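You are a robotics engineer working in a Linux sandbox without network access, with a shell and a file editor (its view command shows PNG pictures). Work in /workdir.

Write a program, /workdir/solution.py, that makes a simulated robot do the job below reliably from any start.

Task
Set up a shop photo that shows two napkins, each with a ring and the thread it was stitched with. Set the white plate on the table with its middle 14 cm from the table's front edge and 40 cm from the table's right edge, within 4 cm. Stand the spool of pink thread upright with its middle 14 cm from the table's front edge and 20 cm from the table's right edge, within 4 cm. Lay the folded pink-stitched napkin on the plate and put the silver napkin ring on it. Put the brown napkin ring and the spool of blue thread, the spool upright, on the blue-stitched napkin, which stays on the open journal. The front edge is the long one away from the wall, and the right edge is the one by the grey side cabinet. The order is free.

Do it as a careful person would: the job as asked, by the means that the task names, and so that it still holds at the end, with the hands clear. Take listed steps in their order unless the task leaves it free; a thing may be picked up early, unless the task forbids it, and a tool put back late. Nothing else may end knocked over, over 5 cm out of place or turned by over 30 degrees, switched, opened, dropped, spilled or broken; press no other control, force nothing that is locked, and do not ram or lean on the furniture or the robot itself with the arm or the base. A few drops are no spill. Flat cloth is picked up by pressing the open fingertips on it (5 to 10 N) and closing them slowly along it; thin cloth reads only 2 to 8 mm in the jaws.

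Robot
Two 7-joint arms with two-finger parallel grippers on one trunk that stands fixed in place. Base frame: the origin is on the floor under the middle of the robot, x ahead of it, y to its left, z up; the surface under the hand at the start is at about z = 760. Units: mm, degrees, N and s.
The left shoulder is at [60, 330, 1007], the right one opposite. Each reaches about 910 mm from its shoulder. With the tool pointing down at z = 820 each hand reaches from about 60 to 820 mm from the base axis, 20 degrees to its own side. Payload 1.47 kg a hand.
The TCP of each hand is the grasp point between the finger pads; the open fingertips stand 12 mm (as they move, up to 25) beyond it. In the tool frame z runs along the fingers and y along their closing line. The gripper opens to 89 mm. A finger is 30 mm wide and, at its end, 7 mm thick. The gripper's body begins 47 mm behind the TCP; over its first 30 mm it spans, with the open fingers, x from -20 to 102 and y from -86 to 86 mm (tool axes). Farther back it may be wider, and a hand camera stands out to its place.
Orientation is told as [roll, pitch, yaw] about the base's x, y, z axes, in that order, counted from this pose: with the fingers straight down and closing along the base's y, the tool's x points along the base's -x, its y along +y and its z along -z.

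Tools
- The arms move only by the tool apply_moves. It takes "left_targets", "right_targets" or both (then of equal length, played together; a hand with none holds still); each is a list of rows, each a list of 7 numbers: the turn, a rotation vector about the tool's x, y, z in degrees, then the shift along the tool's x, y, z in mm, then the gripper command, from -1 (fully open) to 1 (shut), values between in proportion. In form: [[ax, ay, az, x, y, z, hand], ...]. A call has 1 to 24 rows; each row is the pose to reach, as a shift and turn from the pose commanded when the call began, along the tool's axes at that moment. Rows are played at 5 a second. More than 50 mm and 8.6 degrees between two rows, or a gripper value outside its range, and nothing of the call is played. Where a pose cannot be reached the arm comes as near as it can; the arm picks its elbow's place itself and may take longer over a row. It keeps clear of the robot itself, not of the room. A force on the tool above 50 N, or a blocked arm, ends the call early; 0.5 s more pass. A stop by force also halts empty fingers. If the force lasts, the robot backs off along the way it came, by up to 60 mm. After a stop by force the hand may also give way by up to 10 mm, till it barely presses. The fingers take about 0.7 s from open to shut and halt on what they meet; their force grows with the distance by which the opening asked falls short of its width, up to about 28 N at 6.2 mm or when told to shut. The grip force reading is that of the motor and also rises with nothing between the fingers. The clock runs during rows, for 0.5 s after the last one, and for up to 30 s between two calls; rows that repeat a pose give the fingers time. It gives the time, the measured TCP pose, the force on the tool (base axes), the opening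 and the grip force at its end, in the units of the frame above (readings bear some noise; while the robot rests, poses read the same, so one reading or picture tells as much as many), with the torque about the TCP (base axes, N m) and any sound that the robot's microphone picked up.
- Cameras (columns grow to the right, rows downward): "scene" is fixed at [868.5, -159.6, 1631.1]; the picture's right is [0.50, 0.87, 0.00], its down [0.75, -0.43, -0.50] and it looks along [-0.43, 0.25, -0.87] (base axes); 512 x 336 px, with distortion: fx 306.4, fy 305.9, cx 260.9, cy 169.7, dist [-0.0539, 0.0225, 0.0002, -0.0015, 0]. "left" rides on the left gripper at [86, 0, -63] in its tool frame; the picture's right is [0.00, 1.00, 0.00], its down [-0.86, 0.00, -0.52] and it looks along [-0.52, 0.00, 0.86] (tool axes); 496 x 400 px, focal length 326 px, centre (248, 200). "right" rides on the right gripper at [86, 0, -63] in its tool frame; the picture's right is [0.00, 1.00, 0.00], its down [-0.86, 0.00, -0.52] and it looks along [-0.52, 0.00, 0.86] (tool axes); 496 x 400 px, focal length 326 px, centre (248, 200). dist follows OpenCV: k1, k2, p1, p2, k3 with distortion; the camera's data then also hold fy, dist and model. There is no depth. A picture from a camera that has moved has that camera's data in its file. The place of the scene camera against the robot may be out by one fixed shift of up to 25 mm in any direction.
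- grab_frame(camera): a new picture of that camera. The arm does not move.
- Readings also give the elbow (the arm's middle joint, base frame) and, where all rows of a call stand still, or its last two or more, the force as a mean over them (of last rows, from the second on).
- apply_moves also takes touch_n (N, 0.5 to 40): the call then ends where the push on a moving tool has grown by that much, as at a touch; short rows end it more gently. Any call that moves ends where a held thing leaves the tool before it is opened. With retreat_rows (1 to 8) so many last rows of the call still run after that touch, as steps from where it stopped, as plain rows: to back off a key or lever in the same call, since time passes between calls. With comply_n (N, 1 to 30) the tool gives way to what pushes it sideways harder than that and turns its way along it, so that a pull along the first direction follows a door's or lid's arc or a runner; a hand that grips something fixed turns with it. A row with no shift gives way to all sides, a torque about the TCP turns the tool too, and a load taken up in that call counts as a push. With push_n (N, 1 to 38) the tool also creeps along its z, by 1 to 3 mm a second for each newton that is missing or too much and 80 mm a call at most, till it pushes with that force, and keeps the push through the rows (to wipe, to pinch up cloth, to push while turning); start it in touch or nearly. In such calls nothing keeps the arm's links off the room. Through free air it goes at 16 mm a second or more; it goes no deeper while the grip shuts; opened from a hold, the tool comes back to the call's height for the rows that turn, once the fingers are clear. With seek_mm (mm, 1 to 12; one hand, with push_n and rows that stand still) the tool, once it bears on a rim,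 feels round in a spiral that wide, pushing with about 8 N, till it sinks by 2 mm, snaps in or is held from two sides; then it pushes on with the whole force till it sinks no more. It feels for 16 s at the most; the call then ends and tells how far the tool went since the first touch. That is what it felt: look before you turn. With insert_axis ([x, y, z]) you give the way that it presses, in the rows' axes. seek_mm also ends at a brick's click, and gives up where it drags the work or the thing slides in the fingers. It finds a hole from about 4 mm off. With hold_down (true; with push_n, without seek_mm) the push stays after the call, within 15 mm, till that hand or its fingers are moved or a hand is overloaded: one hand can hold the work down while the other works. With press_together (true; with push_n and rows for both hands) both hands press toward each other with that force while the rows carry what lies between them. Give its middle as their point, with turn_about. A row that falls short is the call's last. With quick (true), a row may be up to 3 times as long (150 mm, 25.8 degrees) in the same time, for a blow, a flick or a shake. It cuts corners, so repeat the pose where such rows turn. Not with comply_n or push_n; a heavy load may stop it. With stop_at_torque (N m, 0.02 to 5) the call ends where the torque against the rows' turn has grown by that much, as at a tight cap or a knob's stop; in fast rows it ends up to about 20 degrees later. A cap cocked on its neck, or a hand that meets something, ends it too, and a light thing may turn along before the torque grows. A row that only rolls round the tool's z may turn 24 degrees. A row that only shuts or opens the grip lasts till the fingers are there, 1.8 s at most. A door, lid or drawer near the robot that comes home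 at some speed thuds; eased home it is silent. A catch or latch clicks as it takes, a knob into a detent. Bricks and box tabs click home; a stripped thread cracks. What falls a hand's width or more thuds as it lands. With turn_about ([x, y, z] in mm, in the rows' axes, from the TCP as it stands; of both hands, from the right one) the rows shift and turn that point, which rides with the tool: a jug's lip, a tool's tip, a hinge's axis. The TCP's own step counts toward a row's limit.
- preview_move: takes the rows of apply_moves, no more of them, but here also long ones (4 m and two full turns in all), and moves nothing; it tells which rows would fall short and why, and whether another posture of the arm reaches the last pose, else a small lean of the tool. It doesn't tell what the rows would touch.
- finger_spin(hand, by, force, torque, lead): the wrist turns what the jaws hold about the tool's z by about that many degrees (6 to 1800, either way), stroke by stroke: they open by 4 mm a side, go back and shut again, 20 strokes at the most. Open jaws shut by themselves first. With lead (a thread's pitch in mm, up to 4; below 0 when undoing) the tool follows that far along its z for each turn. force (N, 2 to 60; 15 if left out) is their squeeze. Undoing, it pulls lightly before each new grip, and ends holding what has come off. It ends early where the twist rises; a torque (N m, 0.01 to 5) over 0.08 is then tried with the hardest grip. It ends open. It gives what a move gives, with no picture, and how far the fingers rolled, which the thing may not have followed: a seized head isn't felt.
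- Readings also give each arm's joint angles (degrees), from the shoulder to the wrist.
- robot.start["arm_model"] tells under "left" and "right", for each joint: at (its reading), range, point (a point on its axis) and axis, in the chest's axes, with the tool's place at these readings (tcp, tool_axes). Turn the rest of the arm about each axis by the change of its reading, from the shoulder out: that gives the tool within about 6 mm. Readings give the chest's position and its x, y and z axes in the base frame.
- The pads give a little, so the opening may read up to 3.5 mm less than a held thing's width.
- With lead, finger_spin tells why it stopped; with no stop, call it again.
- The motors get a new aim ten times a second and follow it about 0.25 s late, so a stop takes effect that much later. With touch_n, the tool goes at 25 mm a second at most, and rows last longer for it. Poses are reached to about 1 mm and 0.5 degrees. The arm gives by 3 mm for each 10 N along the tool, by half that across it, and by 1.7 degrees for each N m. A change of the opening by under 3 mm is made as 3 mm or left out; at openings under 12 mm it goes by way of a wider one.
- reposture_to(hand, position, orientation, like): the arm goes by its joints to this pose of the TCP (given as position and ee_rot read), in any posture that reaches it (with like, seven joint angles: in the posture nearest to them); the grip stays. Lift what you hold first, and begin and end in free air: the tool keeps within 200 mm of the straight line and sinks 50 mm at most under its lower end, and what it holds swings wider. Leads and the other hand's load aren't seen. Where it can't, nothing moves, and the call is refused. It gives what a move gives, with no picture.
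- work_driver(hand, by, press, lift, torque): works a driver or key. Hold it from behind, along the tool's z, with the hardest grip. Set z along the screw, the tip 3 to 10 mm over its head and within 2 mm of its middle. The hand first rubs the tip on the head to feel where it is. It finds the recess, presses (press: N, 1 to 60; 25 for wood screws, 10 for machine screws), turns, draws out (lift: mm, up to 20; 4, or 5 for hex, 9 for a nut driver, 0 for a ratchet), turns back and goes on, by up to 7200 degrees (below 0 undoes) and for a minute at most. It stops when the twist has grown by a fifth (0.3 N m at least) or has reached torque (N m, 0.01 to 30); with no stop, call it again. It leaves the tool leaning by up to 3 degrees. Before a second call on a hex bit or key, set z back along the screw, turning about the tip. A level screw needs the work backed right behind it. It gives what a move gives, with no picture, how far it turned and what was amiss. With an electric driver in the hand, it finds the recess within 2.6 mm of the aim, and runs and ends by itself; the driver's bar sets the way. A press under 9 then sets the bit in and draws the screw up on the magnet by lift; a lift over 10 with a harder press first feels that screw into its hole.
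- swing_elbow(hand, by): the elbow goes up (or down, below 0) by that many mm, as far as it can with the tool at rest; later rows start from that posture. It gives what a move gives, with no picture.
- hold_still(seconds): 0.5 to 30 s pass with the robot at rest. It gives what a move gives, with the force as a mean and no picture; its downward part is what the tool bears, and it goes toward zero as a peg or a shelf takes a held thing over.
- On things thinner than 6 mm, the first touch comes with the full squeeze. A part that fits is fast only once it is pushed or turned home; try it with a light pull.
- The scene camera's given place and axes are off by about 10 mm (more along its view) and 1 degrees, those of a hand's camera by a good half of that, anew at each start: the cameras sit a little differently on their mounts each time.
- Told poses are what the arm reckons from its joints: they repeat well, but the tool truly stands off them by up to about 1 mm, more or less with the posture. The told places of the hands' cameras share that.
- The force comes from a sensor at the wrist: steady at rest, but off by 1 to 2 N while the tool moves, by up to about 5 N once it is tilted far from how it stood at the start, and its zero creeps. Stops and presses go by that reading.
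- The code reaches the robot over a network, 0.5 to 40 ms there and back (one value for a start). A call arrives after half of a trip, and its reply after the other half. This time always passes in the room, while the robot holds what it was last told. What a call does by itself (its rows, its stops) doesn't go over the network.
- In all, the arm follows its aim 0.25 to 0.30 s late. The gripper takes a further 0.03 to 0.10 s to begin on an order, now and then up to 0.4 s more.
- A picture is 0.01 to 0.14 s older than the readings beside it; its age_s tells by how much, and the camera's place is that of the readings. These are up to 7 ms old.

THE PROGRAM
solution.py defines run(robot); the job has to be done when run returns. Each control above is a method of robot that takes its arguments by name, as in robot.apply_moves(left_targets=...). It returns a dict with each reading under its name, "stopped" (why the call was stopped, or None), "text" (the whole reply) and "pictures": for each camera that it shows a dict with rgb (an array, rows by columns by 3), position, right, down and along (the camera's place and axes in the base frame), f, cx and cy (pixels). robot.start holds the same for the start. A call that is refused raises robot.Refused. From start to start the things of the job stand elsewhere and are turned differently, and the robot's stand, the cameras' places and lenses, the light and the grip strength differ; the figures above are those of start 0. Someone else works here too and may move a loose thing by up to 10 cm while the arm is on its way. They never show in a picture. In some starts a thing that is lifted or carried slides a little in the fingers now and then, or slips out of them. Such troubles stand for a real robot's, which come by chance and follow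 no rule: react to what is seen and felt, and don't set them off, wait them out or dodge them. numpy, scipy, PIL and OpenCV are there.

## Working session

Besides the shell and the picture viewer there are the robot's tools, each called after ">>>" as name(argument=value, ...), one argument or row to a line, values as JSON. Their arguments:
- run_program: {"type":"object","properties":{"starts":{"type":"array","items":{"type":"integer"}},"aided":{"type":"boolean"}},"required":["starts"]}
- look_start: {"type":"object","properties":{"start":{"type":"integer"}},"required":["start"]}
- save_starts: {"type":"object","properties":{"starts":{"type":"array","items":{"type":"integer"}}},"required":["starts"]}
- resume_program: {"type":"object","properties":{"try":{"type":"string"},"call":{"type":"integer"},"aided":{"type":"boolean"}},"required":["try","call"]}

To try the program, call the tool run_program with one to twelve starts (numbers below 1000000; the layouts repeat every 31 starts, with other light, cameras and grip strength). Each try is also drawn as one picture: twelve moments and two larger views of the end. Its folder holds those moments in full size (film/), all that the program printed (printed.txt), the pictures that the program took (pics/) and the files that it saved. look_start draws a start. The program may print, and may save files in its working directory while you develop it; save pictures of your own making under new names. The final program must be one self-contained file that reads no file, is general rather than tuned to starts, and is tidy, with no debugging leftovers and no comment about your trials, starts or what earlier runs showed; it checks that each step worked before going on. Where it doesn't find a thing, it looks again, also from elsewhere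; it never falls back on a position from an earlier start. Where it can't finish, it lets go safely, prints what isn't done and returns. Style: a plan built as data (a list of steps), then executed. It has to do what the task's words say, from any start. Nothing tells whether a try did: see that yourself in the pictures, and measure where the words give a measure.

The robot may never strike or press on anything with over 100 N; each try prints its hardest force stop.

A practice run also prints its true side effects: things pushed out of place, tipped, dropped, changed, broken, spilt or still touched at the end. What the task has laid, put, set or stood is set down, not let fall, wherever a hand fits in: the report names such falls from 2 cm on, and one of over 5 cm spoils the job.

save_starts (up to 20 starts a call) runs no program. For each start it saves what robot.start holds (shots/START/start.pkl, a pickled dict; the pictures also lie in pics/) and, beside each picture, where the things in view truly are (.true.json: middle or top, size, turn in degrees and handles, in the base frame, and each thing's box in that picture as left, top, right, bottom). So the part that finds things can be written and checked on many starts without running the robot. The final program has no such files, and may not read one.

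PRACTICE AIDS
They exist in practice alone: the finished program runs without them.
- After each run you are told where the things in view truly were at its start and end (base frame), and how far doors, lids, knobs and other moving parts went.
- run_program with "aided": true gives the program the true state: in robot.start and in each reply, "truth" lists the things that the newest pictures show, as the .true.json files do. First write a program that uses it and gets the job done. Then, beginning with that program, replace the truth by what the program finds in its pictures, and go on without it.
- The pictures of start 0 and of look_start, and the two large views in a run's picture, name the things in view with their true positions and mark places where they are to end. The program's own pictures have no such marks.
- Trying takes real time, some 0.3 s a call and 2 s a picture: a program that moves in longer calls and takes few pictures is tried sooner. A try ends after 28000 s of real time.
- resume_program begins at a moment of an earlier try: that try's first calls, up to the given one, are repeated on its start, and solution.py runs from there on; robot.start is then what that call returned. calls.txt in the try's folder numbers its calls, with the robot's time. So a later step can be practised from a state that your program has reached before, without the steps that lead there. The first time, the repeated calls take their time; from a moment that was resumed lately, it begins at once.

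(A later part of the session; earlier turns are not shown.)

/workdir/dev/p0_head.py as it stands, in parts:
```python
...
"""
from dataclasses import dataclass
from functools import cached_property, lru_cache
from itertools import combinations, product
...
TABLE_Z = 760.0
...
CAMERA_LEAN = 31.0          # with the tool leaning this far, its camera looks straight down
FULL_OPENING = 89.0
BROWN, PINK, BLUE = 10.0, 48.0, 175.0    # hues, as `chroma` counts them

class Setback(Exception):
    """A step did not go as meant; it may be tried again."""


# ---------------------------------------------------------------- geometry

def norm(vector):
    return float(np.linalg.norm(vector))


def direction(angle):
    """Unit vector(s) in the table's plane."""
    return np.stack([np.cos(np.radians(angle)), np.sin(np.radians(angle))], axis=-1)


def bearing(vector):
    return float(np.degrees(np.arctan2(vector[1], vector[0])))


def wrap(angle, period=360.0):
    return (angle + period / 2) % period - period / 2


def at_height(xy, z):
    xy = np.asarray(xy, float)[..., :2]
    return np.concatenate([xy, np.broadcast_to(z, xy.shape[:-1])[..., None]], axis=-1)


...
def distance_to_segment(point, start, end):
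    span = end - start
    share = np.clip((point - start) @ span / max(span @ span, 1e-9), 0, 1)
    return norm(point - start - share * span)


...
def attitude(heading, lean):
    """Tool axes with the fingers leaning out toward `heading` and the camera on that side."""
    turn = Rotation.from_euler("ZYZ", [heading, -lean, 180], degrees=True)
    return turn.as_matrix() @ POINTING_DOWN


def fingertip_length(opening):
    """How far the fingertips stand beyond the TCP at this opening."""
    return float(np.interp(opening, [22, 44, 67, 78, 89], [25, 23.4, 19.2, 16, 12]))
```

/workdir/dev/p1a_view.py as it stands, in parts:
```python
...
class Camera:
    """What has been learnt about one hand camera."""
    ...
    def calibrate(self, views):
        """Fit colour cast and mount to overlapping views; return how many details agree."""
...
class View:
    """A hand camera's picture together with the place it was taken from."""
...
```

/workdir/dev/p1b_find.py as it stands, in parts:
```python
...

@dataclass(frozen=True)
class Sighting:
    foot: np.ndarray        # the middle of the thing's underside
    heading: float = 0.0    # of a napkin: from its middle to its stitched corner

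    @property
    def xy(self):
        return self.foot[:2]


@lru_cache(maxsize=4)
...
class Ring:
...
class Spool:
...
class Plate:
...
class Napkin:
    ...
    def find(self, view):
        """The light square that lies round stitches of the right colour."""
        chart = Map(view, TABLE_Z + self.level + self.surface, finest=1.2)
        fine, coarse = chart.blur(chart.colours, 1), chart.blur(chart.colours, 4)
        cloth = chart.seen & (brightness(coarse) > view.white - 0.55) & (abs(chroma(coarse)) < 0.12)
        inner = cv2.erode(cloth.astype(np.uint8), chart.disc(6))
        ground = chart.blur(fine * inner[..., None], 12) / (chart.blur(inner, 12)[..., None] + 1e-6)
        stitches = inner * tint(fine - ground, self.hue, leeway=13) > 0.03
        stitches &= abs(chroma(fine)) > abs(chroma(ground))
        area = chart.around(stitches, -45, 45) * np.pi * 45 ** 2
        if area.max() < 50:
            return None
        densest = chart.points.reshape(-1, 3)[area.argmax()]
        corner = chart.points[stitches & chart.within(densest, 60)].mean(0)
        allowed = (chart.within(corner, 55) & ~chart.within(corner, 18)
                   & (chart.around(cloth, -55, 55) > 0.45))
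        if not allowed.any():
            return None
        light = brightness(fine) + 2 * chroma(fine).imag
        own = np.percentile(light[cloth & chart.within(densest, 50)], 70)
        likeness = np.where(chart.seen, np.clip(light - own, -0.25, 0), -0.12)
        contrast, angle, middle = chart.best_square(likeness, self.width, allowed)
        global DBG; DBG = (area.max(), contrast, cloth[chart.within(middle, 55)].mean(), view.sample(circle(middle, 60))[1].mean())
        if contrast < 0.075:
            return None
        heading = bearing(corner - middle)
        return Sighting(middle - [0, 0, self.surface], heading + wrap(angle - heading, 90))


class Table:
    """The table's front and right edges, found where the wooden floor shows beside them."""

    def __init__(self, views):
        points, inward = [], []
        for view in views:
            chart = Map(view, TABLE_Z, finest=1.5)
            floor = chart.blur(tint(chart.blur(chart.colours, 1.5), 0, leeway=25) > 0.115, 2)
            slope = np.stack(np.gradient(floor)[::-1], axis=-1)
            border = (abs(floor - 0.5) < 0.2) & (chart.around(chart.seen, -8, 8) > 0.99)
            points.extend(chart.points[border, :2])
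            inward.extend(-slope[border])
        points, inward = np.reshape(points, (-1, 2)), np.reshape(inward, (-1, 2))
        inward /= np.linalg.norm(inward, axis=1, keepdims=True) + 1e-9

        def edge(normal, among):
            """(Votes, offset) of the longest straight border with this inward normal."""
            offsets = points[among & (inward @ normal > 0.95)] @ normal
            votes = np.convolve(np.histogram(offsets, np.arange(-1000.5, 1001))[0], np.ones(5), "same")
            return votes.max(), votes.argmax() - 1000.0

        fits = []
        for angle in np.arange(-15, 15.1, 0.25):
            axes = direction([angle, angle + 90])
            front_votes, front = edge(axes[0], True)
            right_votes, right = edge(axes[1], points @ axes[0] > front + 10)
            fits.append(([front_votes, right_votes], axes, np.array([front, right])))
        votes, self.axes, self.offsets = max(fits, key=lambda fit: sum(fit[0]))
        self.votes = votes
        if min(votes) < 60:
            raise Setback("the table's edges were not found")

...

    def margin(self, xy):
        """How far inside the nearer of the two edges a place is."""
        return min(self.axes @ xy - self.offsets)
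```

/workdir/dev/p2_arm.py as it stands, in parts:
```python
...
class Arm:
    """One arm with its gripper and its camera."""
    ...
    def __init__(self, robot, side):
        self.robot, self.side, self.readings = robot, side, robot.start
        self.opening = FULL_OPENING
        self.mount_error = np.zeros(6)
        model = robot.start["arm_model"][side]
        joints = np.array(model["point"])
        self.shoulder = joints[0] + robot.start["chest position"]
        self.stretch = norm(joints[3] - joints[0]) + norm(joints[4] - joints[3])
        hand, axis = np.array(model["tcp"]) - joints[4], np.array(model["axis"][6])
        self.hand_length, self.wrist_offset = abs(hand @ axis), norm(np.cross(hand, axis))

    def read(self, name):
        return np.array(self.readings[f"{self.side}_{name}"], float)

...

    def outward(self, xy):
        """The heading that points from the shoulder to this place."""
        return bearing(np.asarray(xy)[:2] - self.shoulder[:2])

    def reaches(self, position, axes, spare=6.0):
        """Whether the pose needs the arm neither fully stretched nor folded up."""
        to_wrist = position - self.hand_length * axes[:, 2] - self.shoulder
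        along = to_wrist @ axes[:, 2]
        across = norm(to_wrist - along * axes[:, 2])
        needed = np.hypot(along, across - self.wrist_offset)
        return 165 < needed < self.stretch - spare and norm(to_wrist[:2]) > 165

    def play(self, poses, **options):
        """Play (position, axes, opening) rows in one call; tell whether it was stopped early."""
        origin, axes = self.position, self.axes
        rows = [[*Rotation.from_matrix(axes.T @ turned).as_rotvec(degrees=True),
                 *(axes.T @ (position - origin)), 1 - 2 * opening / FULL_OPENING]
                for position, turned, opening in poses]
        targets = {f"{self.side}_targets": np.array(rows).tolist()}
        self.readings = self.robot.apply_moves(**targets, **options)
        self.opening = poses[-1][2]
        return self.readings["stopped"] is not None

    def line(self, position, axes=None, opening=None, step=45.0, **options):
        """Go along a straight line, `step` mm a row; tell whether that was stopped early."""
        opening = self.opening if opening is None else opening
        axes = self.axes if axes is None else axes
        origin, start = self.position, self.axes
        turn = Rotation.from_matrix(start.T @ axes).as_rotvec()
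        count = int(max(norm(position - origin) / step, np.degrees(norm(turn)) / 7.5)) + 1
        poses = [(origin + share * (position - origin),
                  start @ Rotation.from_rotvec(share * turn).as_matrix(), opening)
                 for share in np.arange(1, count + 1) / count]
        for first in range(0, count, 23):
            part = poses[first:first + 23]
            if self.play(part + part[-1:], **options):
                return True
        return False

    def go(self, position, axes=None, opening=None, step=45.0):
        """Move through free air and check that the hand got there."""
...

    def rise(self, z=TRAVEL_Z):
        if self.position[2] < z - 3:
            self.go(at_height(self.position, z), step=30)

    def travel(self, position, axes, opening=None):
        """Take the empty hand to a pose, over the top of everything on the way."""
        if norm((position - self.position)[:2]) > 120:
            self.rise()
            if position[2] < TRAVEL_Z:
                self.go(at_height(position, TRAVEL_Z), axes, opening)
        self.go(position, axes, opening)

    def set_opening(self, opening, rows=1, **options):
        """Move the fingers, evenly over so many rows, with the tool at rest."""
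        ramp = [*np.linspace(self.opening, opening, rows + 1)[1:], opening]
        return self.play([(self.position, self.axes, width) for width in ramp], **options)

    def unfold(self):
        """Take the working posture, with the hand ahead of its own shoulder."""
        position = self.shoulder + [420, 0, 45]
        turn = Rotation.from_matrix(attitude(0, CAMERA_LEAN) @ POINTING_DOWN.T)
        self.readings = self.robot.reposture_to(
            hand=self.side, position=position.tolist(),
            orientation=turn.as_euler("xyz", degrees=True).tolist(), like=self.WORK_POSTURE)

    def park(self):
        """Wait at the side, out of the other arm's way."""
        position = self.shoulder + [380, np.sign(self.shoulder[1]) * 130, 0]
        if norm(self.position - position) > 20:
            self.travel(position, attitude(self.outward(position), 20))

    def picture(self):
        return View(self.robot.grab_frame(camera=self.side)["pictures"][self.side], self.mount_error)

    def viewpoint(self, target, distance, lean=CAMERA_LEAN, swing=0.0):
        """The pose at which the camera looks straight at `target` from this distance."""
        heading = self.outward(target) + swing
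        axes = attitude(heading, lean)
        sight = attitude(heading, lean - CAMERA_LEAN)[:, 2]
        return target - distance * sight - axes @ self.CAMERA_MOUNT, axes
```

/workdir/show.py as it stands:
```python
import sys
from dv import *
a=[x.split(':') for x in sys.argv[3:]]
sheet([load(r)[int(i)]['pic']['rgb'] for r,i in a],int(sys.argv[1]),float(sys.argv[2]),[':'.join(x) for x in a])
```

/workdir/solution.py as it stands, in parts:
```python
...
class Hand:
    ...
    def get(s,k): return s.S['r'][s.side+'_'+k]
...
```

View /workdir/v/m.png

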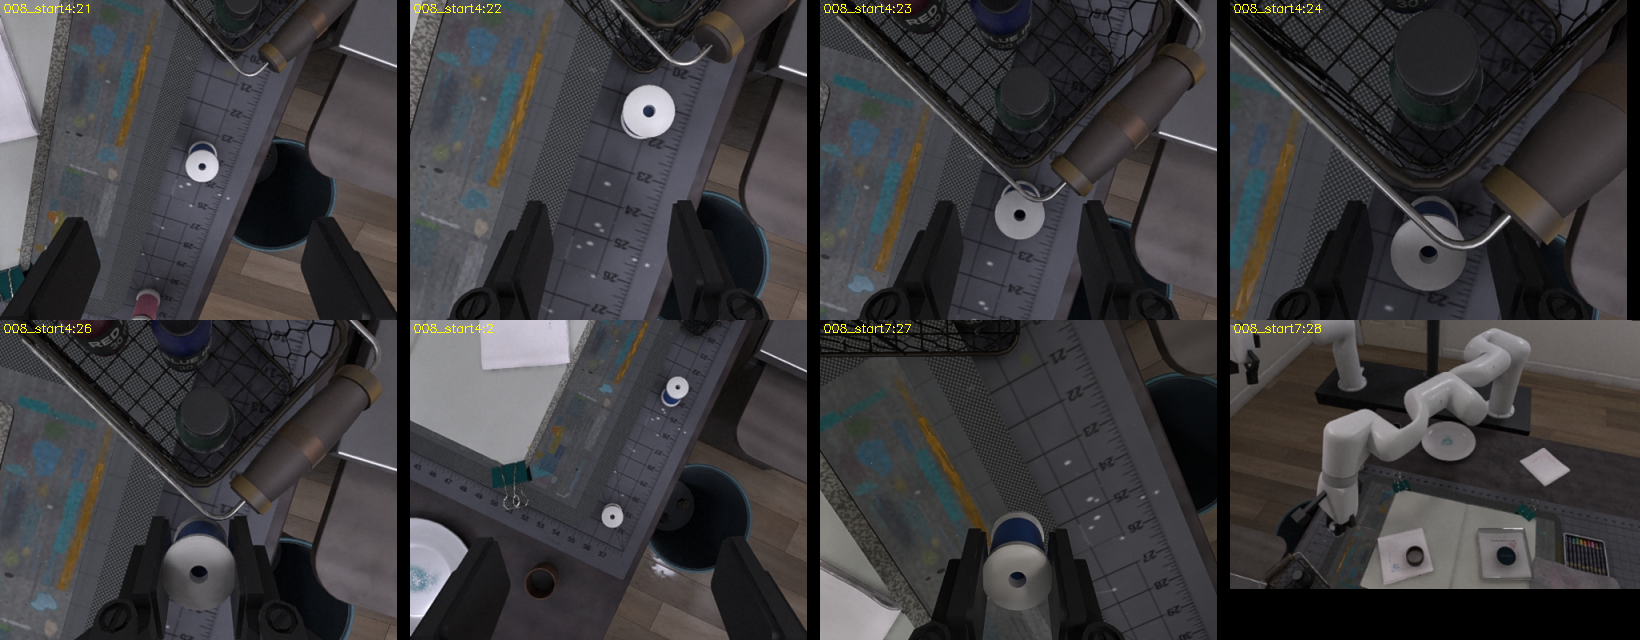

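```bash
cd /workdir && python - <<'E'
s=open('dev/p1b_find.py').read()
import re
s=re.sub(r"        global DBG.*\n","",s)
s=s.replace("if contrast < 0.075:","if contrast * min(area.max(), 200) < 12:")
s=s.replace("        self.votes = votes\n","")
open('dev/p1b_find.py','w').write(s)
s=open('dev/p2_arm.py').read()
s=s.replace('''        self.opening = FULL_OPENING
        self.mount_error = np.zeros(6)
''','''        self.opening, self.camera = FULL_OPENING, Camera()
''')
s=s.replace("spare=6.0","spare=10.0")
a=s.index("    def play("); b=s.index("    def line(")
s=s[:a]+'''    def targets(self, poses):
        """The argument that asks the robot for these (position, axes, opening) rows."""
        origin, axes = self.position, self.axes
        rows = [[*Rotation.from_matrix(axes.T @ turned).as_rotvec(degrees=True),
                 *(axes.T @ (position - origin)), 1 - 2 * opening / FULL_OPENING]
                for position, turned, opening in poses]
        return {f"{self.side}_targets": np.array(rows).tolist()}

    def can_follow(self, route):
        """Whether the robot itself says that it can go through these (position, axes) poses."""
        reply = self.robot.preview_move(**self.targets([(*pose, self.opening) for pose in route]))
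        return "fall short" not in reply["text"]

    def play(self, poses, **options):
        """Play (position, axes, opening) rows in one call; tell whether it was stopped early."""
        self.readings = self.robot.apply_moves(**self.targets(poses), **options)
        self.opening = poses[-1][2]
        return self.readings["stopped"] is not None

'''+s[b:]
s=s.replace('''    def outward(self''','''    @property
    def upward_force(self):
        return float(self.read("ft_force")[2])

    def outward(self''')
a=s.index("    def go("); b=s.index("    def rise(")
s=s[:a]+'''    def go(self, position, axes=None, opening=None, step=45.0, **options):
        """Go along a straight line that should be free, and check that the hand got there."""
        for _ in range(2):
            if self.line(position, axes, opening, step, **options):
                raise Setback(f"the {self.side} hand was {self.readings['stopped'].split(';')[0]}")
            if norm(self.position - position) < 3:
                return
        if norm(self.position - position) > 8:
            raise Setback(f"the {self.side} hand fell short of its aim")

'''+s[b:]
s=s.replace("[:2]) > 120:","[:2]) > 25:")
s=s.replace('''    def set_opening(''','''    def lower_until_borne(self, expected_z):
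        """Lower the hand till something bears its load, the last of the way by small steps."""
        aim, axes, unloaded = at_height(self.position, expected_z + 7), self.axes, self.upward_force
        if self.position[2] > aim[2]:
            self.line(aim, axes, step=3, touch_n=3)
        aim[2] = self.position[2]
        while self.upward_force < unloaded + 0.8 and aim[2] > expected_z - 35:
            aim[2] -= 1.2
            if self.play([(aim, axes, self.opening)] * 2):
                break

    def set_opening(''')
a=s.index("    def picture("); b=s.index("    def viewpoint(")
s=s[:a]+'''    def picture(self):
        tip = fingertip_length(self.width)
        finger = np.array([(x, self.width / 2 + y, z) for x in (-15, 15)
                           for z, thickness in ((tip, 7), (tip - 35, 14), (-47, 30))
                           for y in (0, thickness)])
        fingers = [self.position + (finger * [1, side, 1]) @ self.axes.T for side in (1, -1)]
        frame = self.robot.grab_frame(camera=self.side)
        return View(frame["pictures"][self.side], self.camera, fingers)

'''+s[b:]
open('dev/p2_arm.py','w').write(s)
E
cat > dev/p3_job.py <<'E'
# ---------------------------------------------------------------- where things belong

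@dataclass(frozen=True)
class OnTable:
    from_front: float
    from_right: float
    host, tolerance = None, 18.0

    def spot(self, job):
        return at_height(job.table.point(self.from_front, self.from_right), TABLE_Z)

    def __str__(self):
        return f"{self.from_front} mm from the front edge and {self.from_right} mm from the right one"


@dataclass(frozen=True)
class On:
    host: Plate | Napkin
    aside: float = 0.0    # from a napkin's middle, to the left of its stitched corner
    tolerance: float = 25.0

    def spot(self, job):
        host = job.known[self.host]
        return host.foot + at_height(self.aside * direction(host.heading + 90), self.host.surface)

    def __str__(self):
        return f"on {self.host.name}"


@dataclass(frozen=True)
class Step:
    skill: Callable
    thing: Ring | Spool | Plate | Napkin
    place: OnTable | On

    def __str__(self):
        return f"{self.thing.name} {self.place}"


# ---------------------------------------------------------------- the work

class Job:
    """Both arms, what they have seen, and the skills that the steps of a plan call on."""

    SURVEY = {    # first looks: x and y aimed at, the camera's distance, the tool's lean and swing
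        "left": [(400, 400, 430, 25, 0), (720, 60, 380, 35, 0), (600, 120, 280, 25, 45),
                 (560, 180, 260, 5, 0), (620, 20, 280, 25, -40), (640, 100, 230, 48, 0)],
        "right": [(640, -60, 380, 31, 0), (560, -100, 260, 25, 50), (600, -40, 260, 5, 0),
                  (660, -100, 280, 25, -50), (620, -30, 230, 48, 0), (360, -110, 430, 22, -20)],
    }

    def __init__(self, robot, things):
        self.robot, self.things = robot, things
        self.arms = [Arm(robot, "left"), Arm(robot, "right")]
        self.at_work = None    # the arm that is over the table
        self.table = None
        self.known = {}        # the latest sighting of each thing
        self.failed = []       # (thing, tool axes) of approaches that met something

    def use(self, arm):
        for other in self.arms:
            if other is not arm:
                other.park()
        self.at_work = arm

    def choose(self, options):
        """The arm and route of the cheapest (cost, arm, route) option that is in reach, or None."""
        options = [option for option in options if all(option[1].reaches(*p) for p in option[2])]
        for _, arm, route in sorted(options, key=lambda option: option[0])[:12]:
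            self.use(arm)
            if arm.can_follow(route):
                return arm, route
        return None

    # ---- looking

    def survey(self):
        """Look the table over, to learn how the cameras sit, where the edges run and what is where."""
        views = {arm: [] for arm in self.arms}
        for arm in self.arms:
            arm.unfold()
        for shift in ([0, 0, TABLE_Z], [60, -80, TABLE_Z], [-60, 80, TABLE_Z]):
            for arm in self.arms:
                for x, y, *stance in self.SURVEY[arm.side]:
                    pose = arm.viewpoint(np.add([x, y, 0], shift), *stance)
                    if self.choose([(0, arm, [pose])]):
                        arm.travel(*pose)
                        views[arm].append(arm.picture())
            agreeing = [arm.camera.calibrate(views[arm]) for arm in self.arms]
            self.table = Table.find(sum(views.values(), []))
            if self.table and min(agreeing) > 100:
                break
        if not self.table:
            raise Setback("the table's edges were not found")
        for view in sum(views.values(), []):
            self.note(view, self.things)

    def note(self, view, things):
        """Note those of the things that the view shows at a new place."""
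        for thing in things:
            seen, before = self.find(thing, view), self.known.get(thing)
            if seen and not (before and norm(seen.xy - before.xy) < 20):
                self.known[thing] = seen

    def find(self, thing, view):
        seen = thing.find(view)
        return seen if seen and self.table.margin(seen.xy) > 0 else None

    def look(self, arm, thing):
        """Look for a thing from where the hand is."""
        view = arm.picture()
        self.note(view, [other for other in self.things if other != thing])
        seen = self.find(thing, view)
        if seen:
            self.known[thing] = seen
        return seen

    def look_down(self, thing, aim, distance, lean=CAMERA_LEAN):
        """Look for a thing from above a point, with the arm that does so most easily."""
        target = aim + [0, 0, thing.height]
        choice = self.choose([(abs(other - lean) + 12 * (arm is not self.at_work), arm,
                               [arm.viewpoint(target, distance, other)])
                              for arm in self.arms for other in (0, 12, 22, CAMERA_LEAN, 40, 50, 60)])
        if not choice:
            return None
        arm, (pose,) = choice
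        arm.travel(*pose, FULL_OPENING)
        return self.look(arm, thing)

    def locate(self, thing):
        """Sight a thing afresh from close above: where it was last, round there, or anywhere."""
        close, looks = 190 + 0.7 * thing.width, []
        if thing in self.known:
            last = self.known[thing].foot
            looks += [(last, close), (last, 350), (last, close, 12), (last, close, 50)]
            looks += [(last + at_height(110 * direction(angle), 0), 280) for angle in (0, 90, 180, 270)]
        looks += [(at_height(self.table.point(from_front, from_right), TABLE_Z), 330)
                  for from_right in (100, 320, 540, 760) for from_front in (110, 330, 550)]
        for count, look in enumerate(looks):
            seen = self.look_down(thing, *look)
            if seen and (count > 0 or norm(seen.xy - look[0][:2]) > 40):
                seen = self.look_down(thing, seen.foot, close) or seen
            if seen:
                return seen
        self.known.pop(thing, None)
        raise Lost(f"{thing.name} was not found")

    def confirm(self, arm, thing, leeway):
        """Check, with the hand about to take hold, that a thing is where it was and at rest."""
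        for allowed in (leeway, 4):
            before, seen = self.known[thing], self.look(arm, thing)
            if not seen or norm(seen.xy - before.xy) > allowed:
                raise Setback(f"{thing.name} is not where it was")
        return seen

    # ---- rings and spools

    def others(self, thing, kinds=(Ring, Spool)):
        return [(other, seen) for other, seen in self.known.items()
                if other != thing and isinstance(other, kinds)]

    def hold(self, arm, thing, foot, lean):
        """(Cost, [pose above, pose]) of the best way to hold a thing that stands at `foot`."""
        cos, sin = direction(lean)
        grip = foot + [0, 0, thing.height / 4 + 9 * cos + 15 * sin]
        options = [(np.inf, [])]
        for swing in (0, 15, -15, 30, -30, 45, -45, 60, -60, 80, -80):
            heading = arm.outward(foot) + swing
            axes, (ahead, across) = attitude(heading, lean), direction([heading, heading + 90])
            position = grip - (fingertip_length(thing.width) - 9) * axes[:, 2]
            route = [(position - HOVER / cos * axes[:, 2], axes), (position, axes)]
            cost = abs(swing) / 2 + 60 * sum(
                failed == thing and norm(tried - axes) < 0.6 for failed, tried in self.failed)
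            for (other, seen), side in product(self.others(thing, (Ring, Spool, Plate)), (1, -1)):
                if norm(seen.xy - foot[:2]) > other.width / 2:
                    finger = foot[:2] + side * (thing.width / 2 + JAW_PLAY + 4) * across
                    room = distance_to_segment(
                        seen.xy, finger + 14 * ahead, finger - (12 + 35 * sin / cos) * ahead)
                    cost += 8 * max(0, other.width / 2 + 13 - room)
            if all(arm.reaches(*pose) for pose in route):
                options.append((cost, route))
        return min(options, key=lambda option: option[0])

    def plan_carry(self, thing, spot):
        """An arm and its poses at both ends; the farther the thing is, the more the tool leans."""
        foot, options = self.known[thing].foot, []
        for arm, lean in product(self.arms, (0, 10, 20, 28, 36, 44, 52)):
            (cost_1, take), (cost_2, put) = (self.hold(arm, thing, end, lean) for end in (foot, spot))
            best_lean = np.interp(self.table.axes[0] @ foot[:2] - self.table.offsets[0], [300, 560], [15, 44])
            reach = max(norm((end - arm.shoulder)[:2]) for end in (foot, spot))
            if take and put:
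                options.append((cost_1 + cost_2 + abs(lean - best_lean) + reach / 20, arm, take + put))
        return self.choose(options)

    def free_place(self, thing, near, is_needed=lambda xy: False):
        """A place on the bare front strip of the table with room for the fingers all round."""
        places = []
        for place in (OnTable(*at) for at in product(range(60, 230, 20), range(60, 800, 20))):
            xy = place.spot(self)[:2]
            if not is_needed(xy) and all(norm(xy - seen.xy) > 0.7 * other.width + 55
                                         for other, seen in self.others(thing, object)):
                places.append((norm(xy - near), place))
        if not places:
            raise Setback(f"there is no free place for {thing.name}")
        return min(places, key=lambda option: option[0])[1]

    def make_room(self, thing, is_needed):
        """Set aside the rings and spools that stand where room is needed; tell if there were any."""
        in_the_way = [other for other, seen in self.others(thing) if is_needed(seen.xy)]
        for other in in_the_way:
            seen = self.locate(other)
            if is_needed(seen.xy):
                self.stand(other, self.free_place(other, seen.xy, is_needed))
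        return bool(in_the_way)

    def stand(self, thing, place):
        """Pick up a ring or a spool and stand it at its place."""
        spot = place.spot(self)
        self.make_room(thing, lambda xy: norm(xy - spot[:2]) < thing.width / 2 + 28)
        choice = self.plan_carry(thing, spot)
        if not choice:    # no arm reaches both ends: hand it over by way of the table
            place = self.free_place(thing, near=[self.table.point(220, 0)[0], 0])
            spot = place.spot(self)
            choice = self.plan_carry(thing, spot)
        if not choice:
            raise Setback(f"{thing.name} is out of reach")
        arm, (above, (position, axes), above_spot, at_spot) = choice
        planned = self.known[thing]
        arm.travel(*above, thing.width + 2 * JAW_PLAY)
        shift = self.confirm(arm, thing, leeway=10).foot - planned.foot
        arm.go(above[0] + shift, axes)
        if arm.line(position + shift, axes, step=5, touch_n=3):
            self.failed.append((thing, axes))
            arm.go(above[0] + shift, axes, step=15)
            raise Setback(f"the fingers met something beside {thing.name}")
        arm.set_opening(thing.width - 4, rows=3)
        arm.set_opening(0)
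        grip_height = position[2] - planned.foot[2]
        try:
            if abs(arm.width - thing.width) > 5:
                self.failed.append((thing, axes))
                raise Setback(f"the fingers missed {thing.name}")
            z = grip_height + self.carrying_height(thing, spot)
            arm.go(arm.position + axes[:, 2] * (z - arm.position[2]) / axes[2, 2], axes, step=10)
            arm.go(at_height(at_spot[0], z), at_spot[1], step=14)
            spot = self.follow(arm, place, spot)
            arm.lower_until_borne(spot[2] + grip_height)
        except Setback:
            if arm.width > thing.width / 2:
                arm.lower_until_borne(TABLE_Z + 25 + grip_height)
            raise
        finally:
            self.known[thing] = Sighting(at_height(arm.position + 15 * arm.axes[:, 2], spot[2]))
            arm.opening = max(arm.width - 4, 0)
            arm.set_opening(arm.width + 14, rows=3)
            arm.go(arm.position - HOVER * arm.axes[:, 2], step=12)

    def carrying_height(self, thing, spot):
        """The lowest height for a carried thing's foot that clears what is on the way."""
        start = self.known[thing].foot
        tops = [seen.foot[2] + other.height for other, seen in self.others(thing)
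                if distance_to_segment(seen.xy, start[:2], spot[:2]) < (thing.width + other.width) / 2 + 22]
        return max(TABLE_Z + CLUTTER_HEIGHT, start[2] + 5, spot[2] + 5, *tops) + 12

    def follow(self, arm, place, spot):
        """With the load held over its place, look at that again; go after it if it has moved."""
        if place.host:
            self.note(arm.picture(), [place.host])
            shift = at_height(place.spot(self) - spot, 0)
            if norm(shift) > 10:
                if not arm.reaches(arm.position + shift, arm.axes):
                    raise Setback(f"{place.host.name} has moved out of reach")
                arm.go(arm.position + shift, step=14)
        return place.spot(self)

    # ---- the plate

    def slide(self, plate, place):
        """Push the plate to its place by its rim, cradled between the two fingers."""
        seen, spot, radius = self.known[plate], place.spot(self), plate.width / 2
        way = (spot - seen.foot) / norm(spot - seen.foot)
        rim = np.array([0, 0, plate.height + 11])
        start, end = seen.foot - (radius + 18) * way + rim, spot - (radius + 8.5) * way + rim

        def is_needed(xy):
            swept = distance_to_segment(xy, seen.xy + 15 * way[:2], spot[:2]) < radius + 33
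            return norm(xy - seen.xy) > radius and (swept or norm(xy - start[:2]) < 72)

        if self.make_room(plate, is_needed):
            return
        above, options = start + [0, 0, HOVER + 20], []
        for arm, lean, turn in product(self.arms, (0, 10), (0, 180)):
            heading = bearing(way) + turn
            swing = max(abs(wrap(heading - arm.outward(point))) for point in (start, end))
            route = [(point, attitude(heading, lean)) for point in (above, start, end)]
            options.append((swing + 3 * lean, arm, route))
        choice = self.choose(options)
        if not choice:
            raise Setback(f"{plate.name} is out of reach")
        arm, ((_, axes), _, _) = choice
        arm.travel(above, axes, 60)
        self.confirm(arm, plate, leeway=15)
        arm.go(start, axes, step=5, touch_n=3)
        arm.go(end, axes, step=5, touch_n=10)
        arm.go(end - 6 * way, axes)

    # ---- the napkin

    def lay(self, napkin, place):
        """Pinch the napkin up by its middle and spread it out again at its place."""
        seen, spot = self.known[napkin], place.spot(self)
        if self.make_room(napkin, lambda xy: distance_to_segment(xy, seen.xy, spot[:2]) < 105):
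            return
        options = []
        for arm, turn in product(self.arms, (0, 180)):
            heading = seen.heading + turn
            route = [(point + [0, 0, z], attitude(heading, 0))
                     for point in (seen.foot, spot) for z in (NAPKIN_LIFT, 10)]
            options.append((abs(wrap(heading - arm.outward(seen.foot))), arm, route))
        choice = self.choose(options)
        if not choice:
            raise Setback(f"{napkin.name} is out of reach")
        arm, ((above, axes), _, (above_spot, _), _) = choice
        arm.travel(above - [0, 0, 25], axes, FULL_OPENING)
        seen = self.confirm(arm, napkin, leeway=15)
        arm.go(seen.foot + [0, 0, 55], axes)
        try:
            if not arm.line(seen.foot, axes, step=4, touch_n=2):
                raise Setback(f"the fingers did not touch {napkin.name}")
            arm.set_opening(FULL_OPENING, rows=3, push_n=7)
            arm.set_opening(0, rows=18, push_n=7)
            arm.go(at_height(seen.foot, above[2]), axes, step=12)
            if not 1.5 < arm.width < 12:
                raise Setback(f"the fingers missed {napkin.name}")
            arm.go(above_spot, axes, step=14)
            spot = self.follow(arm, place, spot)
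        finally:
            self.known[napkin] = Sighting(at_height(arm.position, seen.foot[2]))
            if 1.5 < arm.width < 40:
                arm.line(at_height(arm.position, TABLE_Z + 20), axes, step=5, touch_n=3)
                arm.set_opening(0, rows=3, push_n=5)
                arm.set_opening(FULL_OPENING, rows=18, push_n=5)
            arm.rise()

    # ---- carrying out a plan

    def is_done(self, step):
        if step.place.host:
            self.locate(step.place.host)
        seen = self.locate(step.thing)
        return norm(seen.xy - step.place.spot(self)[:2]) < step.place.tolerance

    def see_to(self, step):
        """Work at a step until it is seen to be done; return (done, whether it took any work)."""
        for attempt in range(ATTEMPTS + 1):
            try:
                if self.is_done(step):
                    return True, attempt > 0
                if attempt < ATTEMPTS:
                    step.skill(self, step.thing, step.place)
            except (Setback, self.robot.Refused) as trouble:
                print(f"{step}: {trouble}")
                self.withdraw()
                if isinstance(trouble, Lost):
                    break
        return False, True

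    def withdraw(self):
        """Lift both hands clear, and bring an arm that is stuck back into its working posture."""
        for arm in self.arms:
            with suppress(Setback, self.robot.Refused):
                arm.rise()
            if arm.stuck:
                with suppress(self.robot.Refused):
                    arm.unfold()

    def carry_out(self, plan):
        """Go through the plan until a whole round finds nothing to do; return the steps not done."""
        for _ in range(ROUNDS):
            undone, worked = [], False
            for step in plan:
                ready = all(earlier.thing != step.place.host for earlier in undone)
                done, took_work = self.see_to(step) if ready else (False, False)
                worked |= took_work
                if not done:
                    undone.append(step)
            if not worked:
                break
        return undone


# ---------------------------------------------------------------- the plan

PLATE = Plate("the white plate")
PINK_NAPKIN = Napkin("the pink-stitched napkin", PINK, level=3)
BLUE_NAPKIN = Napkin("the blue-stitched napkin", BLUE, level=23)
SILVER_RING, BROWN_RING = Ring("the silver ring", None), Ring("the brown ring", BROWN)
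PINK_SPOOL, BLUE_SPOOL = Spool("the pink spool", PINK), Spool("the blue spool", BLUE)
THINGS = [PLATE, PINK_NAPKIN, BLUE_NAPKIN, SILVER_RING, BROWN_RING, PINK_SPOOL, BLUE_SPOOL]

PLAN = [
    Step(Job.stand, BROWN_RING, On(BLUE_NAPKIN, aside=28, tolerance=17)),
    Step(Job.slide, PLATE, OnTable(from_front=140, from_right=400)),
    Step(Job.lay, PINK_NAPKIN, On(PLATE)),
    Step(Job.stand, SILVER_RING, On(PINK_NAPKIN)),
    Step(Job.stand, PINK_SPOOL, OnTable(from_front=140, from_right=200)),
    Step(Job.stand, BLUE_SPOOL, On(BLUE_NAPKIN, aside=-36, tolerance=17)),
]


def run(robot):
    job, undone = Job(robot, THINGS), PLAN
    try:
        job.survey()
        undone = job.carry_out(PLAN)
    except (Setback, robot.Refused) as trouble:
        print(f"Stopped: {trouble}")
    job.withdraw()
    for arm in job.arms:
        with suppress(Setback, robot.Refused):
            arm.park()
    for step in undone:
        print(f"Not done: {step}")
    if not undone:
        print("Everything is in its place.")
E
python - <<'E'
s=open('/workdir/dev/p0_head.py').read()
s=s.replace("from dataclasses import dataclass\n","from collections.abc import Callable\nfrom contextlib import suppress\nfrom dataclasses import dataclass\n")
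s=s.replace("FULL_OPENING = 89.0\n","""CLUTTER_HEIGHT = 32.0       # of the journal and the clips that a load is carried over
HOVER = 52.0                # how far above its grip a hand stops for a last look
NAPKIN_LIFT = 97.0          # a napkin held by its middle this high hangs free
FULL_OPENING = 89.0
JAW_PLAY = 10.0             # room on each side of a thing as the fingers go round it
ATTEMPTS, ROUNDS = 6, 3     # at one step, and through the whole plan
""")
s=s.replace('''may be tried again."""
''','''may be tried again."""


class Lost(Setback):
    """A thing is nowhere to be seen."""
''')
open('/workdir/dev/p0_head.py','w').write(s)
s=open('/workdir/dev/p1b_find.py').read()
s=s.replace('''class Table:
    """The table's front and right edges, found where the wooden floor shows beside them."""

    def __init__(self, views):
''','''@dataclass(frozen=True)
class Table:
    axes: np.ndarray       # the inward normals of the front edge and of the right edge
    offsets: np.ndarray    # where the edges lie along them

    @classmethod
    def find(cls, views):
        """Fit the two edges to where the wooden floor shows beside the table."""
''')
s=s.replace('''        votes, self.axes, self.offsets = max(fits, key=lambda fit: sum(fit[0]))
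        if min(votes) < 60:
            raise Setback("the table's edges were not found")
''','''        votes, axes, offsets = max(fits, key=lambda fit: sum(fit[0]))
        return cls(axes, offsets) if min(votes) > 150 else None
''')
s=s.replace('''    def margin(self, xy):
        """How far inside the nearer of the two edges a place is."""
        return min(self.axes @ xy - self.offsets)
''','''    def distances(self, xy):
        """How far a place is from the front edge and from the right edge."""
        return self.axes @ xy[:2] - self.offsets
''')
open('/workdir/dev/p1b_find.py','w').write(s)
s=open('/workdir/dev/p3_job.py').read()
s=s.replace("self.table.margin(seen.xy) > 0","min(self.table.distances(seen.xy)) > 0").replace("self.table.axes[0] @ foot[:2] - self.table.offsets[0]","self.table.distances(foot)[0]")
open('/workdir/dev/p3_job.py','w').write(s)
s=open('/workdir/dev/p2_arm.py').read()
s=s.replace("self.opening, self.camera = FULL_OPENING, Camera()","self.opening, self.camera, self.stuck = FULL_OPENING, Camera(), False")
s=s.replace('''> 8:
            raise''','''> 8:
            self.stuck = True
            raise''')
s=s.replace("like=self.WORK_POSTURE)\n","like=self.WORK_POSTURE)\n        self.stuck = False\n")
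open('/workdir/dev/p2_arm.py','w').write(s)
E
cat > dev/spy.py <<'E'


# ======== DEV HARNESS ========
import pickle, sys, traceback
class Spy:
    def __init__(s,robot):
        s.r=robot; s.start=robot.start; s.Refused=robot.Refused; s.log=[]; s.last=robot.start; s.f=open('log.txt','w'); s.known={}; s.see(robot.start.get('truth',[])); s.hook=None
    @property
    def tag(s):
        f=sys._getframe(); o=[]
        while f:
            if isinstance(f.f_locals.get('self'),Job) and f.f_code.co_name in('stand','slide','lay','locate','survey','confirm','follow','upend','withdraw'):
                t=f.f_locals.get('thing'); o.append(f.f_code.co_name+('' if t is None else ':'+IDS[t]))
            f=f.f_back
        return ' '.join(o) or '-'
    def see(s,T):
        for name,ids in (('napkin ring',('brown','silver')),('thread spool',('pink','blue')),('white plate',('plate',)),('pink stitched napkin',('pnap',)),('blue stitched napkin',('bnap',))):
            L=[t for t in T if t['name']==name]
            if not L: continue
            if len(L)<len(ids):
                ids=[min(ids,key=lambda i:norm(np.subtract(s.known[i]['centre'],L[0]['centre']))*(0.1 if 'stand:'+i in s.tag or 'locate:'+i in s.tag else 1) if i in s.known else 150)]
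            for i,t in zip(ids,L):
                if i in s.known and (norm(np.subtract(s.known[i]['centre'],t['centre']))>2 or abs(t.get('tilt',0)-s.known[i].get('tilt',0))>1): s.say('   TRUE',i,s.known[i]['centre'],'->',t['centre'],t.get('tilt'),t.get('top_z'),t.get('lies_open'))
                s.known[i]=t
    def say(s,*a): _print(*a,file=s.f,flush=True)
    def grab_frame(s,camera):
        r=s.r.grab_frame(camera=camera); s.say('pic',len(s.log),camera,s.tag); s.see(r.get('truth',[]))
        s.log.append(dict(cam=camera,tag=s.tag,pic=r['pictures'][camera],truth=r.get('truth',[]),known=dict(s.known),read={k:v for k,v in s.last.items() if k.startswith(camera)})); return r
    def apply_moves(s,**k):
        r=s.last=s.r.apply_moves(**k); h='left' if 'left_targets' in k else 'right'
        s.say(r['clock'],s.tag,h,r[h+'_position'],'F',r[h+'_ft_force'],'w',r[h+'_gripper_width'],r[h+'_grip_force'],(r['stopped'] or '')[:80],[l for l in r['text'].split('\n') if 'sound' in l or 'heard' in l] or ''); return r
    def preview_move(s,**k):
        r=s.r.preview_move(**k)
        if 'every row is in reach' not in r['text']: s.say('PREVIEW',s.tag,r['text'][:200].replace('\n',' '))
        return r
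    def reposture_to(s,**k):
        s.last=s.r.reposture_to(**k); s.say('reposture',k['hand']); return s.last
    def hold_still(s,**k):
        s.last=s.r.hold_still(**k); return s.last
IDS={PLATE:'plate',PINK_NAPKIN:'pnap',BLUE_NAPKIN:'bnap',SILVER_RING:'silver',BROWN_RING:'brown',PINK_SPOOL:'pink',BLUE_SPOOL:'blue'}
_run,_print,_find,_cal=run,print,Job.find,Camera.calibrate
def print(*a): _print(*a); SPY.say('PRINT',*a)
def find(self,thing,view):
    seen=_find(self,thing,view); k=SPY.known.get(IDS[thing])
    if seen is not None:
        err=norm(seen.xy-k['centre'][:2]) if k else 0
        if err>6 or sys._getframe(1).f_code.co_name=='look': SPY.say('   saw',IDS[thing],seen.foot.round(1),round(seen.heading),'lying' if getattr(seen,'lying',0) else '','err %.1f'%err,'WRONG' if err>15 else '')
    elif sys._getframe(1).f_code.co_name=='look': SPY.say('   MISS',IDS[thing])
    return seen
def cal(self,views):
    n=_cal(self,views); SPY.say('CAL',len(views),n,self.mount_error.round(1)); return n
Job.find,Camera.calibrate=find,cal
def run(robot):
    global SPY
    SPY=Spy(robot)
    try: _run(SPY)
    except Exception: print('EXC',traceback.format_exc()[-700:])
    _print('clock',SPY.last['clock'],'pics',len(SPY.log))
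    pickle.dump(SPY.log,open('log.pkl','wb'))
E
cat > build.sh <<'E'
#!/bin/bash
# ./build.sh        -> final program ; ./build.sh dev/spy.py [more] -> with harness
cd /workdir && cat dev/p0_head.py dev/p1a_view.py dev/p1b_find.py dev/p2_arm.py dev/p3_job.py "$@" > solution.py && python -c "import solution" && wc -l solution.py
E
chmod +x build.sh; ./build.sh dev/spy.py; df -h /workdir | tail -1; du -sh runs
```

```text
1090 solution.py
/dev/vda        252G  2.2G   79G   3% /
736M	runs
```

>>> run_program(
  starts=[4,7],
  aided=true,
)

```text
start 4: the program ran to its end; ended at 492 s after 501 calls; force stops 0; side effects: none; picture: runs/010_start4/film.png
truly, at the start (base frame, mm): white plate middle [359.0, 136.0, 768.0], turned -96.0 degrees; table front strip top [345.0, 630.0, 760.0], turned -90.0 degrees; thread spool middle [575.0, -82.0, 783.0], turned -124.0 degrees; thread spool middle [764.0, -87.0, 783.0], turned 141.0 degrees; blue stitched napkin middle [766.0, 143.0, 785.0], its own corners [[850.0, 118.0, 783.0], [848.0, 124.0, 785.0], [844.0, 121.0, 786.0], [845.0, 119.0, 786.0]], 27% lying open; napkin ring middle [446.0, -32.0, 774.0], turned 15.0 degrees; pink stitched napkin middle [345.0, 510.0, 762.0], its own corners [[258.0, 510.0, 761.0], [261.0, 505.0, 762.0], [263.0, 508.0, 763.0], [262.0, 511.0, 763.0]], 27% lying open; napkin ring middle [297.0, -64.0, 774.0], turned -150.0 degrees; right clip lever middle [564.0, 70.0, 788.0], turned to -1.3 degrees (shut -29.0, open 20.0); binder clip middle [552.0, 61.0, 780.0], turned -52.0 degrees; left clip lever middle [562.0, 448.0, 788.0], turned to -1.4 degrees (shut -29.0, open 20.0); binder clip middle [549.0, 456.0, 780.0], turned -123.0 degrees; art journal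 middle [719.0, 166.0, 775.0], turned -90.0 degrees; napkin box lid middle [700.0, 393.0, 808.0], turned to -0.0 degrees (shut 0.0, open 150.0); stained plastic board middle [727.0, 129.0, 767.0], turned -90.0 degrees
truly, at the end (base frame, mm): white plate middle [359.0, 136.0, 768.0], turned -96.0 degrees; table front strip top [345.0, 630.0, 760.0], turned -90.0 degrees; thread spool middle [352.0, 72.0, 790.0], turned -83.0 degrees; thread spool middle [755.0, 110.0, 807.0], turned 165.0 degrees; blue stitched napkin middle [766.0, 143.0, 785.0], its own corners [[850.0, 118.0, 783.0], [848.0, 124.0, 785.0], [844.0, 121.0, 786.0], [845.0, 119.0, 786.0]], 27% lying open; napkin ring middle [771.0, 171.0, 799.0], turned 46.0 degrees; pink stitched napkin middle [345.0, 510.0, 762.0], its own corners [[258.0, 510.0, 761.0], [261.0, 505.0, 762.0], [263.0, 508.0, 763.0], [262.0, 511.0, 763.0]], 27% lying open; napkin ring middle [297.0, -64.0, 774.0], turned -150.0 degrees; left clip lever middle [562.0, 448.0, 788.0], turned to -1.4 degrees (shut -29.0, open 20.0); binder clip middle [549.0, 456.0, 780.0], turned -123.0 degrees; napkin box lid middle [700.0, 393.0, 808.0], turned to -0.0 degrees (shut 0.0, open 150.0); red stitched napkin middle [704.0, 395.0, 786.0], its own corners [[630.0, 439.0, 786.0], [630.0, 436.0, 786.0], [634.0, 437.0, 788.0], [634.0, 440.0, 788.0]], 27% lying open; clear napkin box middle [704.0, 394.0, 795.0], turned -76.0 degrees; ink pencil middle [687.0, 566.0, 768.0], turned -90.0 degrees; ink pencil middle [689.0, 577.0, 768.0], turned -90.0 degrees; ink pencil middle [690.0, 588.0, 768.0], turned -90.0 degrees
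truly, parts that move: right clip lever turns from -29 (shut) to 20 (open) degrees: -1.3 at the start, -1.3 to -1.3 on the way, -1.3 at the end; left clip lever turns from -29 (shut) to 20 (open) degrees: -1.4 at the start, -1.4 to -1.4 on the way, -1.4 at the end; napkin box lid turns from 0 (shut) to 150 (open) degrees: -0 at the start, -0 to -0 on the way, -0 at the end; journal cover turns from 180 (shut) to 0 (open) degrees: -0 at the start, -0 to -0 on the way, -0 at the end; basket handle turns from 0 (shut) to 180 (open) degrees: -0 at the start, -0 to -0 on the way, -0 at the end
ite plate is not where it was
the white plate 140 mm from the front edge and 400 mm from the right one: the white plate is not where it was
the white plate 140 mm from the front edge and 400 mm from the right one: the white plate is not where it was
the pink spool 140 mm from the front edge and 200 mm from the right one: the pink spool is not where it was
the pink spool 140 mm from the front edge and 200 mm from the right one: the pink spool is not where it was
the pink spool 140 mm from the front edge and 200 mm from the right one: the pink spool is not where it was
the pink spool 140 mm from the front edge and 200 mm from the right one: the pink spool is not where it was
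the pink spool 140 mm from the front edge and 200 mm from the right one: the pink spool is not where it was
the pink spool 140 mm from the front edge and 200 mm from the right one: the pink spool is not where it was
the white plate 140 mm from the front edge and 400 mm from the right one: the white plate is not where it was
the white plate 140 mm from the front edge and 400 mm from the right one: the white plate is not where it was
the white plate 140 mm from the front edge and 400 mm from the right one: the white plate is not where it was
the white plate 140 mm from the front edge and 400 mm from the right one: the white plate is not where it was
the white plate 140 mm from the front edge and 400 mm from the right one: the white plate is not where it was
the white plate 140 mm from the front edge and 400 mm from the right one: the white plate is not where it was
the pink spool 140 mm from the front edge and 200 mm from the right one: the pink spool is not where it was
the pink spool 140 mm from the front edge and 200 mm from the right one: the pink spool is not where it was
the pink spool 140 mm from the front edge and 200 mm from the right one: the pink spool is not where it was
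the pink spool 140 mm from the front edge and 200 mm from the right one: the pink spool is not where it was
the pink spool 140 mm from the front edge and 200 mm from the right one: the pink spool is not where it was
the pink spool 140 mm from the front edge and 200 mm from the right one: the pink spool is not where it was
Not done: the white plate 140 mm from the front edge and 400 mm from the right one
Not done: the pink-stitched napkin on the white plate
Not done: the silver ring on the pink-stitched napkin
Not done: the pink spool 140 mm from the front edge and 200 mm from the right one
clock 492.4 pics 125

start 7: the program ran to its end; ended at 334 s after 281 calls; force stops 0; side effects: none; picture: runs/010_start7/film.png
truly, at the start (base frame, mm): white plate middle [325.0, 167.0, 768.0], turned 154.0 degrees; table front strip top [345.0, 630.0, 760.0], turned -90.0 degrees; thread spool middle [514.0, -94.0, 783.0], turned -61.0 degrees; thread spool middle [694.0, -107.0, 783.0], turned -95.0 degrees; blue stitched napkin middle [766.0, 143.0, 785.0], its own corners [[850.0, 118.0, 783.0], [848.0, 124.0, 785.0], [844.0, 121.0, 786.0], [845.0, 119.0, 786.0]], 27% lying open; napkin ring middle [447.0, -10.0, 774.0], turned -94.0 degrees; pink stitched napkin middle [345.0, 510.0, 762.0], its own corners [[258.0, 510.0, 761.0], [261.0, 505.0, 762.0], [263.0, 508.0, 763.0], [262.0, 511.0, 763.0]], 27% lying open; napkin ring middle [323.0, -33.0, 774.0], turned 76.0 degrees; right clip lever middle [564.0, 70.0, 788.0], turned to -1.3 degrees (shut -29.0, open 20.0); binder clip middle [552.0, 61.0, 780.0], turned -52.0 degrees; left clip lever middle [562.0, 448.0, 788.0], turned to -1.4 degrees (shut -29.0, open 20.0); binder clip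 middle [549.0, 456.0, 780.0], turned -123.0 degrees; art journal middle [719.0, 166.0, 775.0], turned -90.0 degrees; napkin box lid middle [700.0, 393.0, 808.0], turned to -0.0 degrees (shut 0.0, open 150.0); clear napkin box middle [704.0, 394.0, 795.0], turned -76.0 degrees; red stitched napkin middle [704.0, 395.0, 786.0], its own corners [[630.0, 439.0, 786.0], [630.0, 436.0, 786.0], [634.0, 437.0, 788.0], [634.0, 440.0, 788.0]], 27% lying open
truly, at the end (base frame, mm): white plate middle [352.0, 252.0, 768.0], turned 155.0 degrees; table front strip top [345.0, 630.0, 760.0], turned -90.0 degrees; thread spool middle [356.0, 54.0, 781.0], turned -37.0 degrees; thread spool middle [754.0, 109.0, 807.0], turned -81.0 degrees; blue stitched napkin middle [766.0, 143.0, 785.0], its own corners [[850.0, 118.0, 783.0], [848.0, 124.0, 785.0], [844.0, 121.0, 786.0], [845.0, 119.0, 786.0]], 27% lying open; napkin ring middle [769.0, 171.0, 799.0], turned -65.0 degrees; pink stitched napkin middle [347.0, 237.0, 769.0], its own corners [[263.0, 231.0, 777.0], [265.0, 229.0, 777.0], [267.0, 230.0, 777.0], [266.0, 233.0, 778.0]], 26% lying open; napkin ring middle [350.0, 254.0, 782.0], turned 119.0 degrees; left clip lever middle [562.0, 448.0, 788.0], turned to -1.4 degrees (shut -29.0, open 20.0); binder clip middle [549.0, 456.0, 780.0], turned -123.0 degrees; napkin box lid middle [700.0, 393.0, 808.0], turned to -0.0 degrees (shut 0.0, open 150.0); red stitched napkin middle [704.0, 395.0, 786.0], its own corners [[630.0, 439.0, 786.0], [630.0, 436.0, 786.0], [634.0, 437.0, 788.0], [634.0, 440.0, 788.0]], 27% lying open; clear napkin box middle [704.0, 394.0, 795.0], turned -76.0 degrees; ink pencil middle [687.0, 566.0, 768.0], turned -90.0 degrees; ink pencil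 middle [689.0, 577.0, 768.0], turned -90.0 degrees; ink pencil middle [690.0, 588.0, 768.0], turned -90.0 degrees
truly, parts that move: right clip lever turns from -29 (shut) to 20 (open) degrees: -1.3 at the start, -1.4 to -1.3 on the way, -1.3 at the end; left clip lever turns from -29 (shut) to 20 (open) degrees: -1.4 at the start, -1.4 to -1.4 on the way, -1.4 at the end; napkin box lid turns from 0 (shut) to 150 (open) degrees: -0 at the start, -0 to -0 on the way, -0 at the end; journal cover turns from 180 (shut) to 0 (open) degrees: -0 at the start, -0 to -0 on the way, -0 at the end; basket handle turns from 0 (shut) to 180 (open) degrees: -0 at the start, -0 to -0 on the way, -0 at the end
the white plate 140 mm from the front edge and 400 mm from the right one: the white plate is not where it was
Everything is in its place.
clock 334.0 pics 65
```

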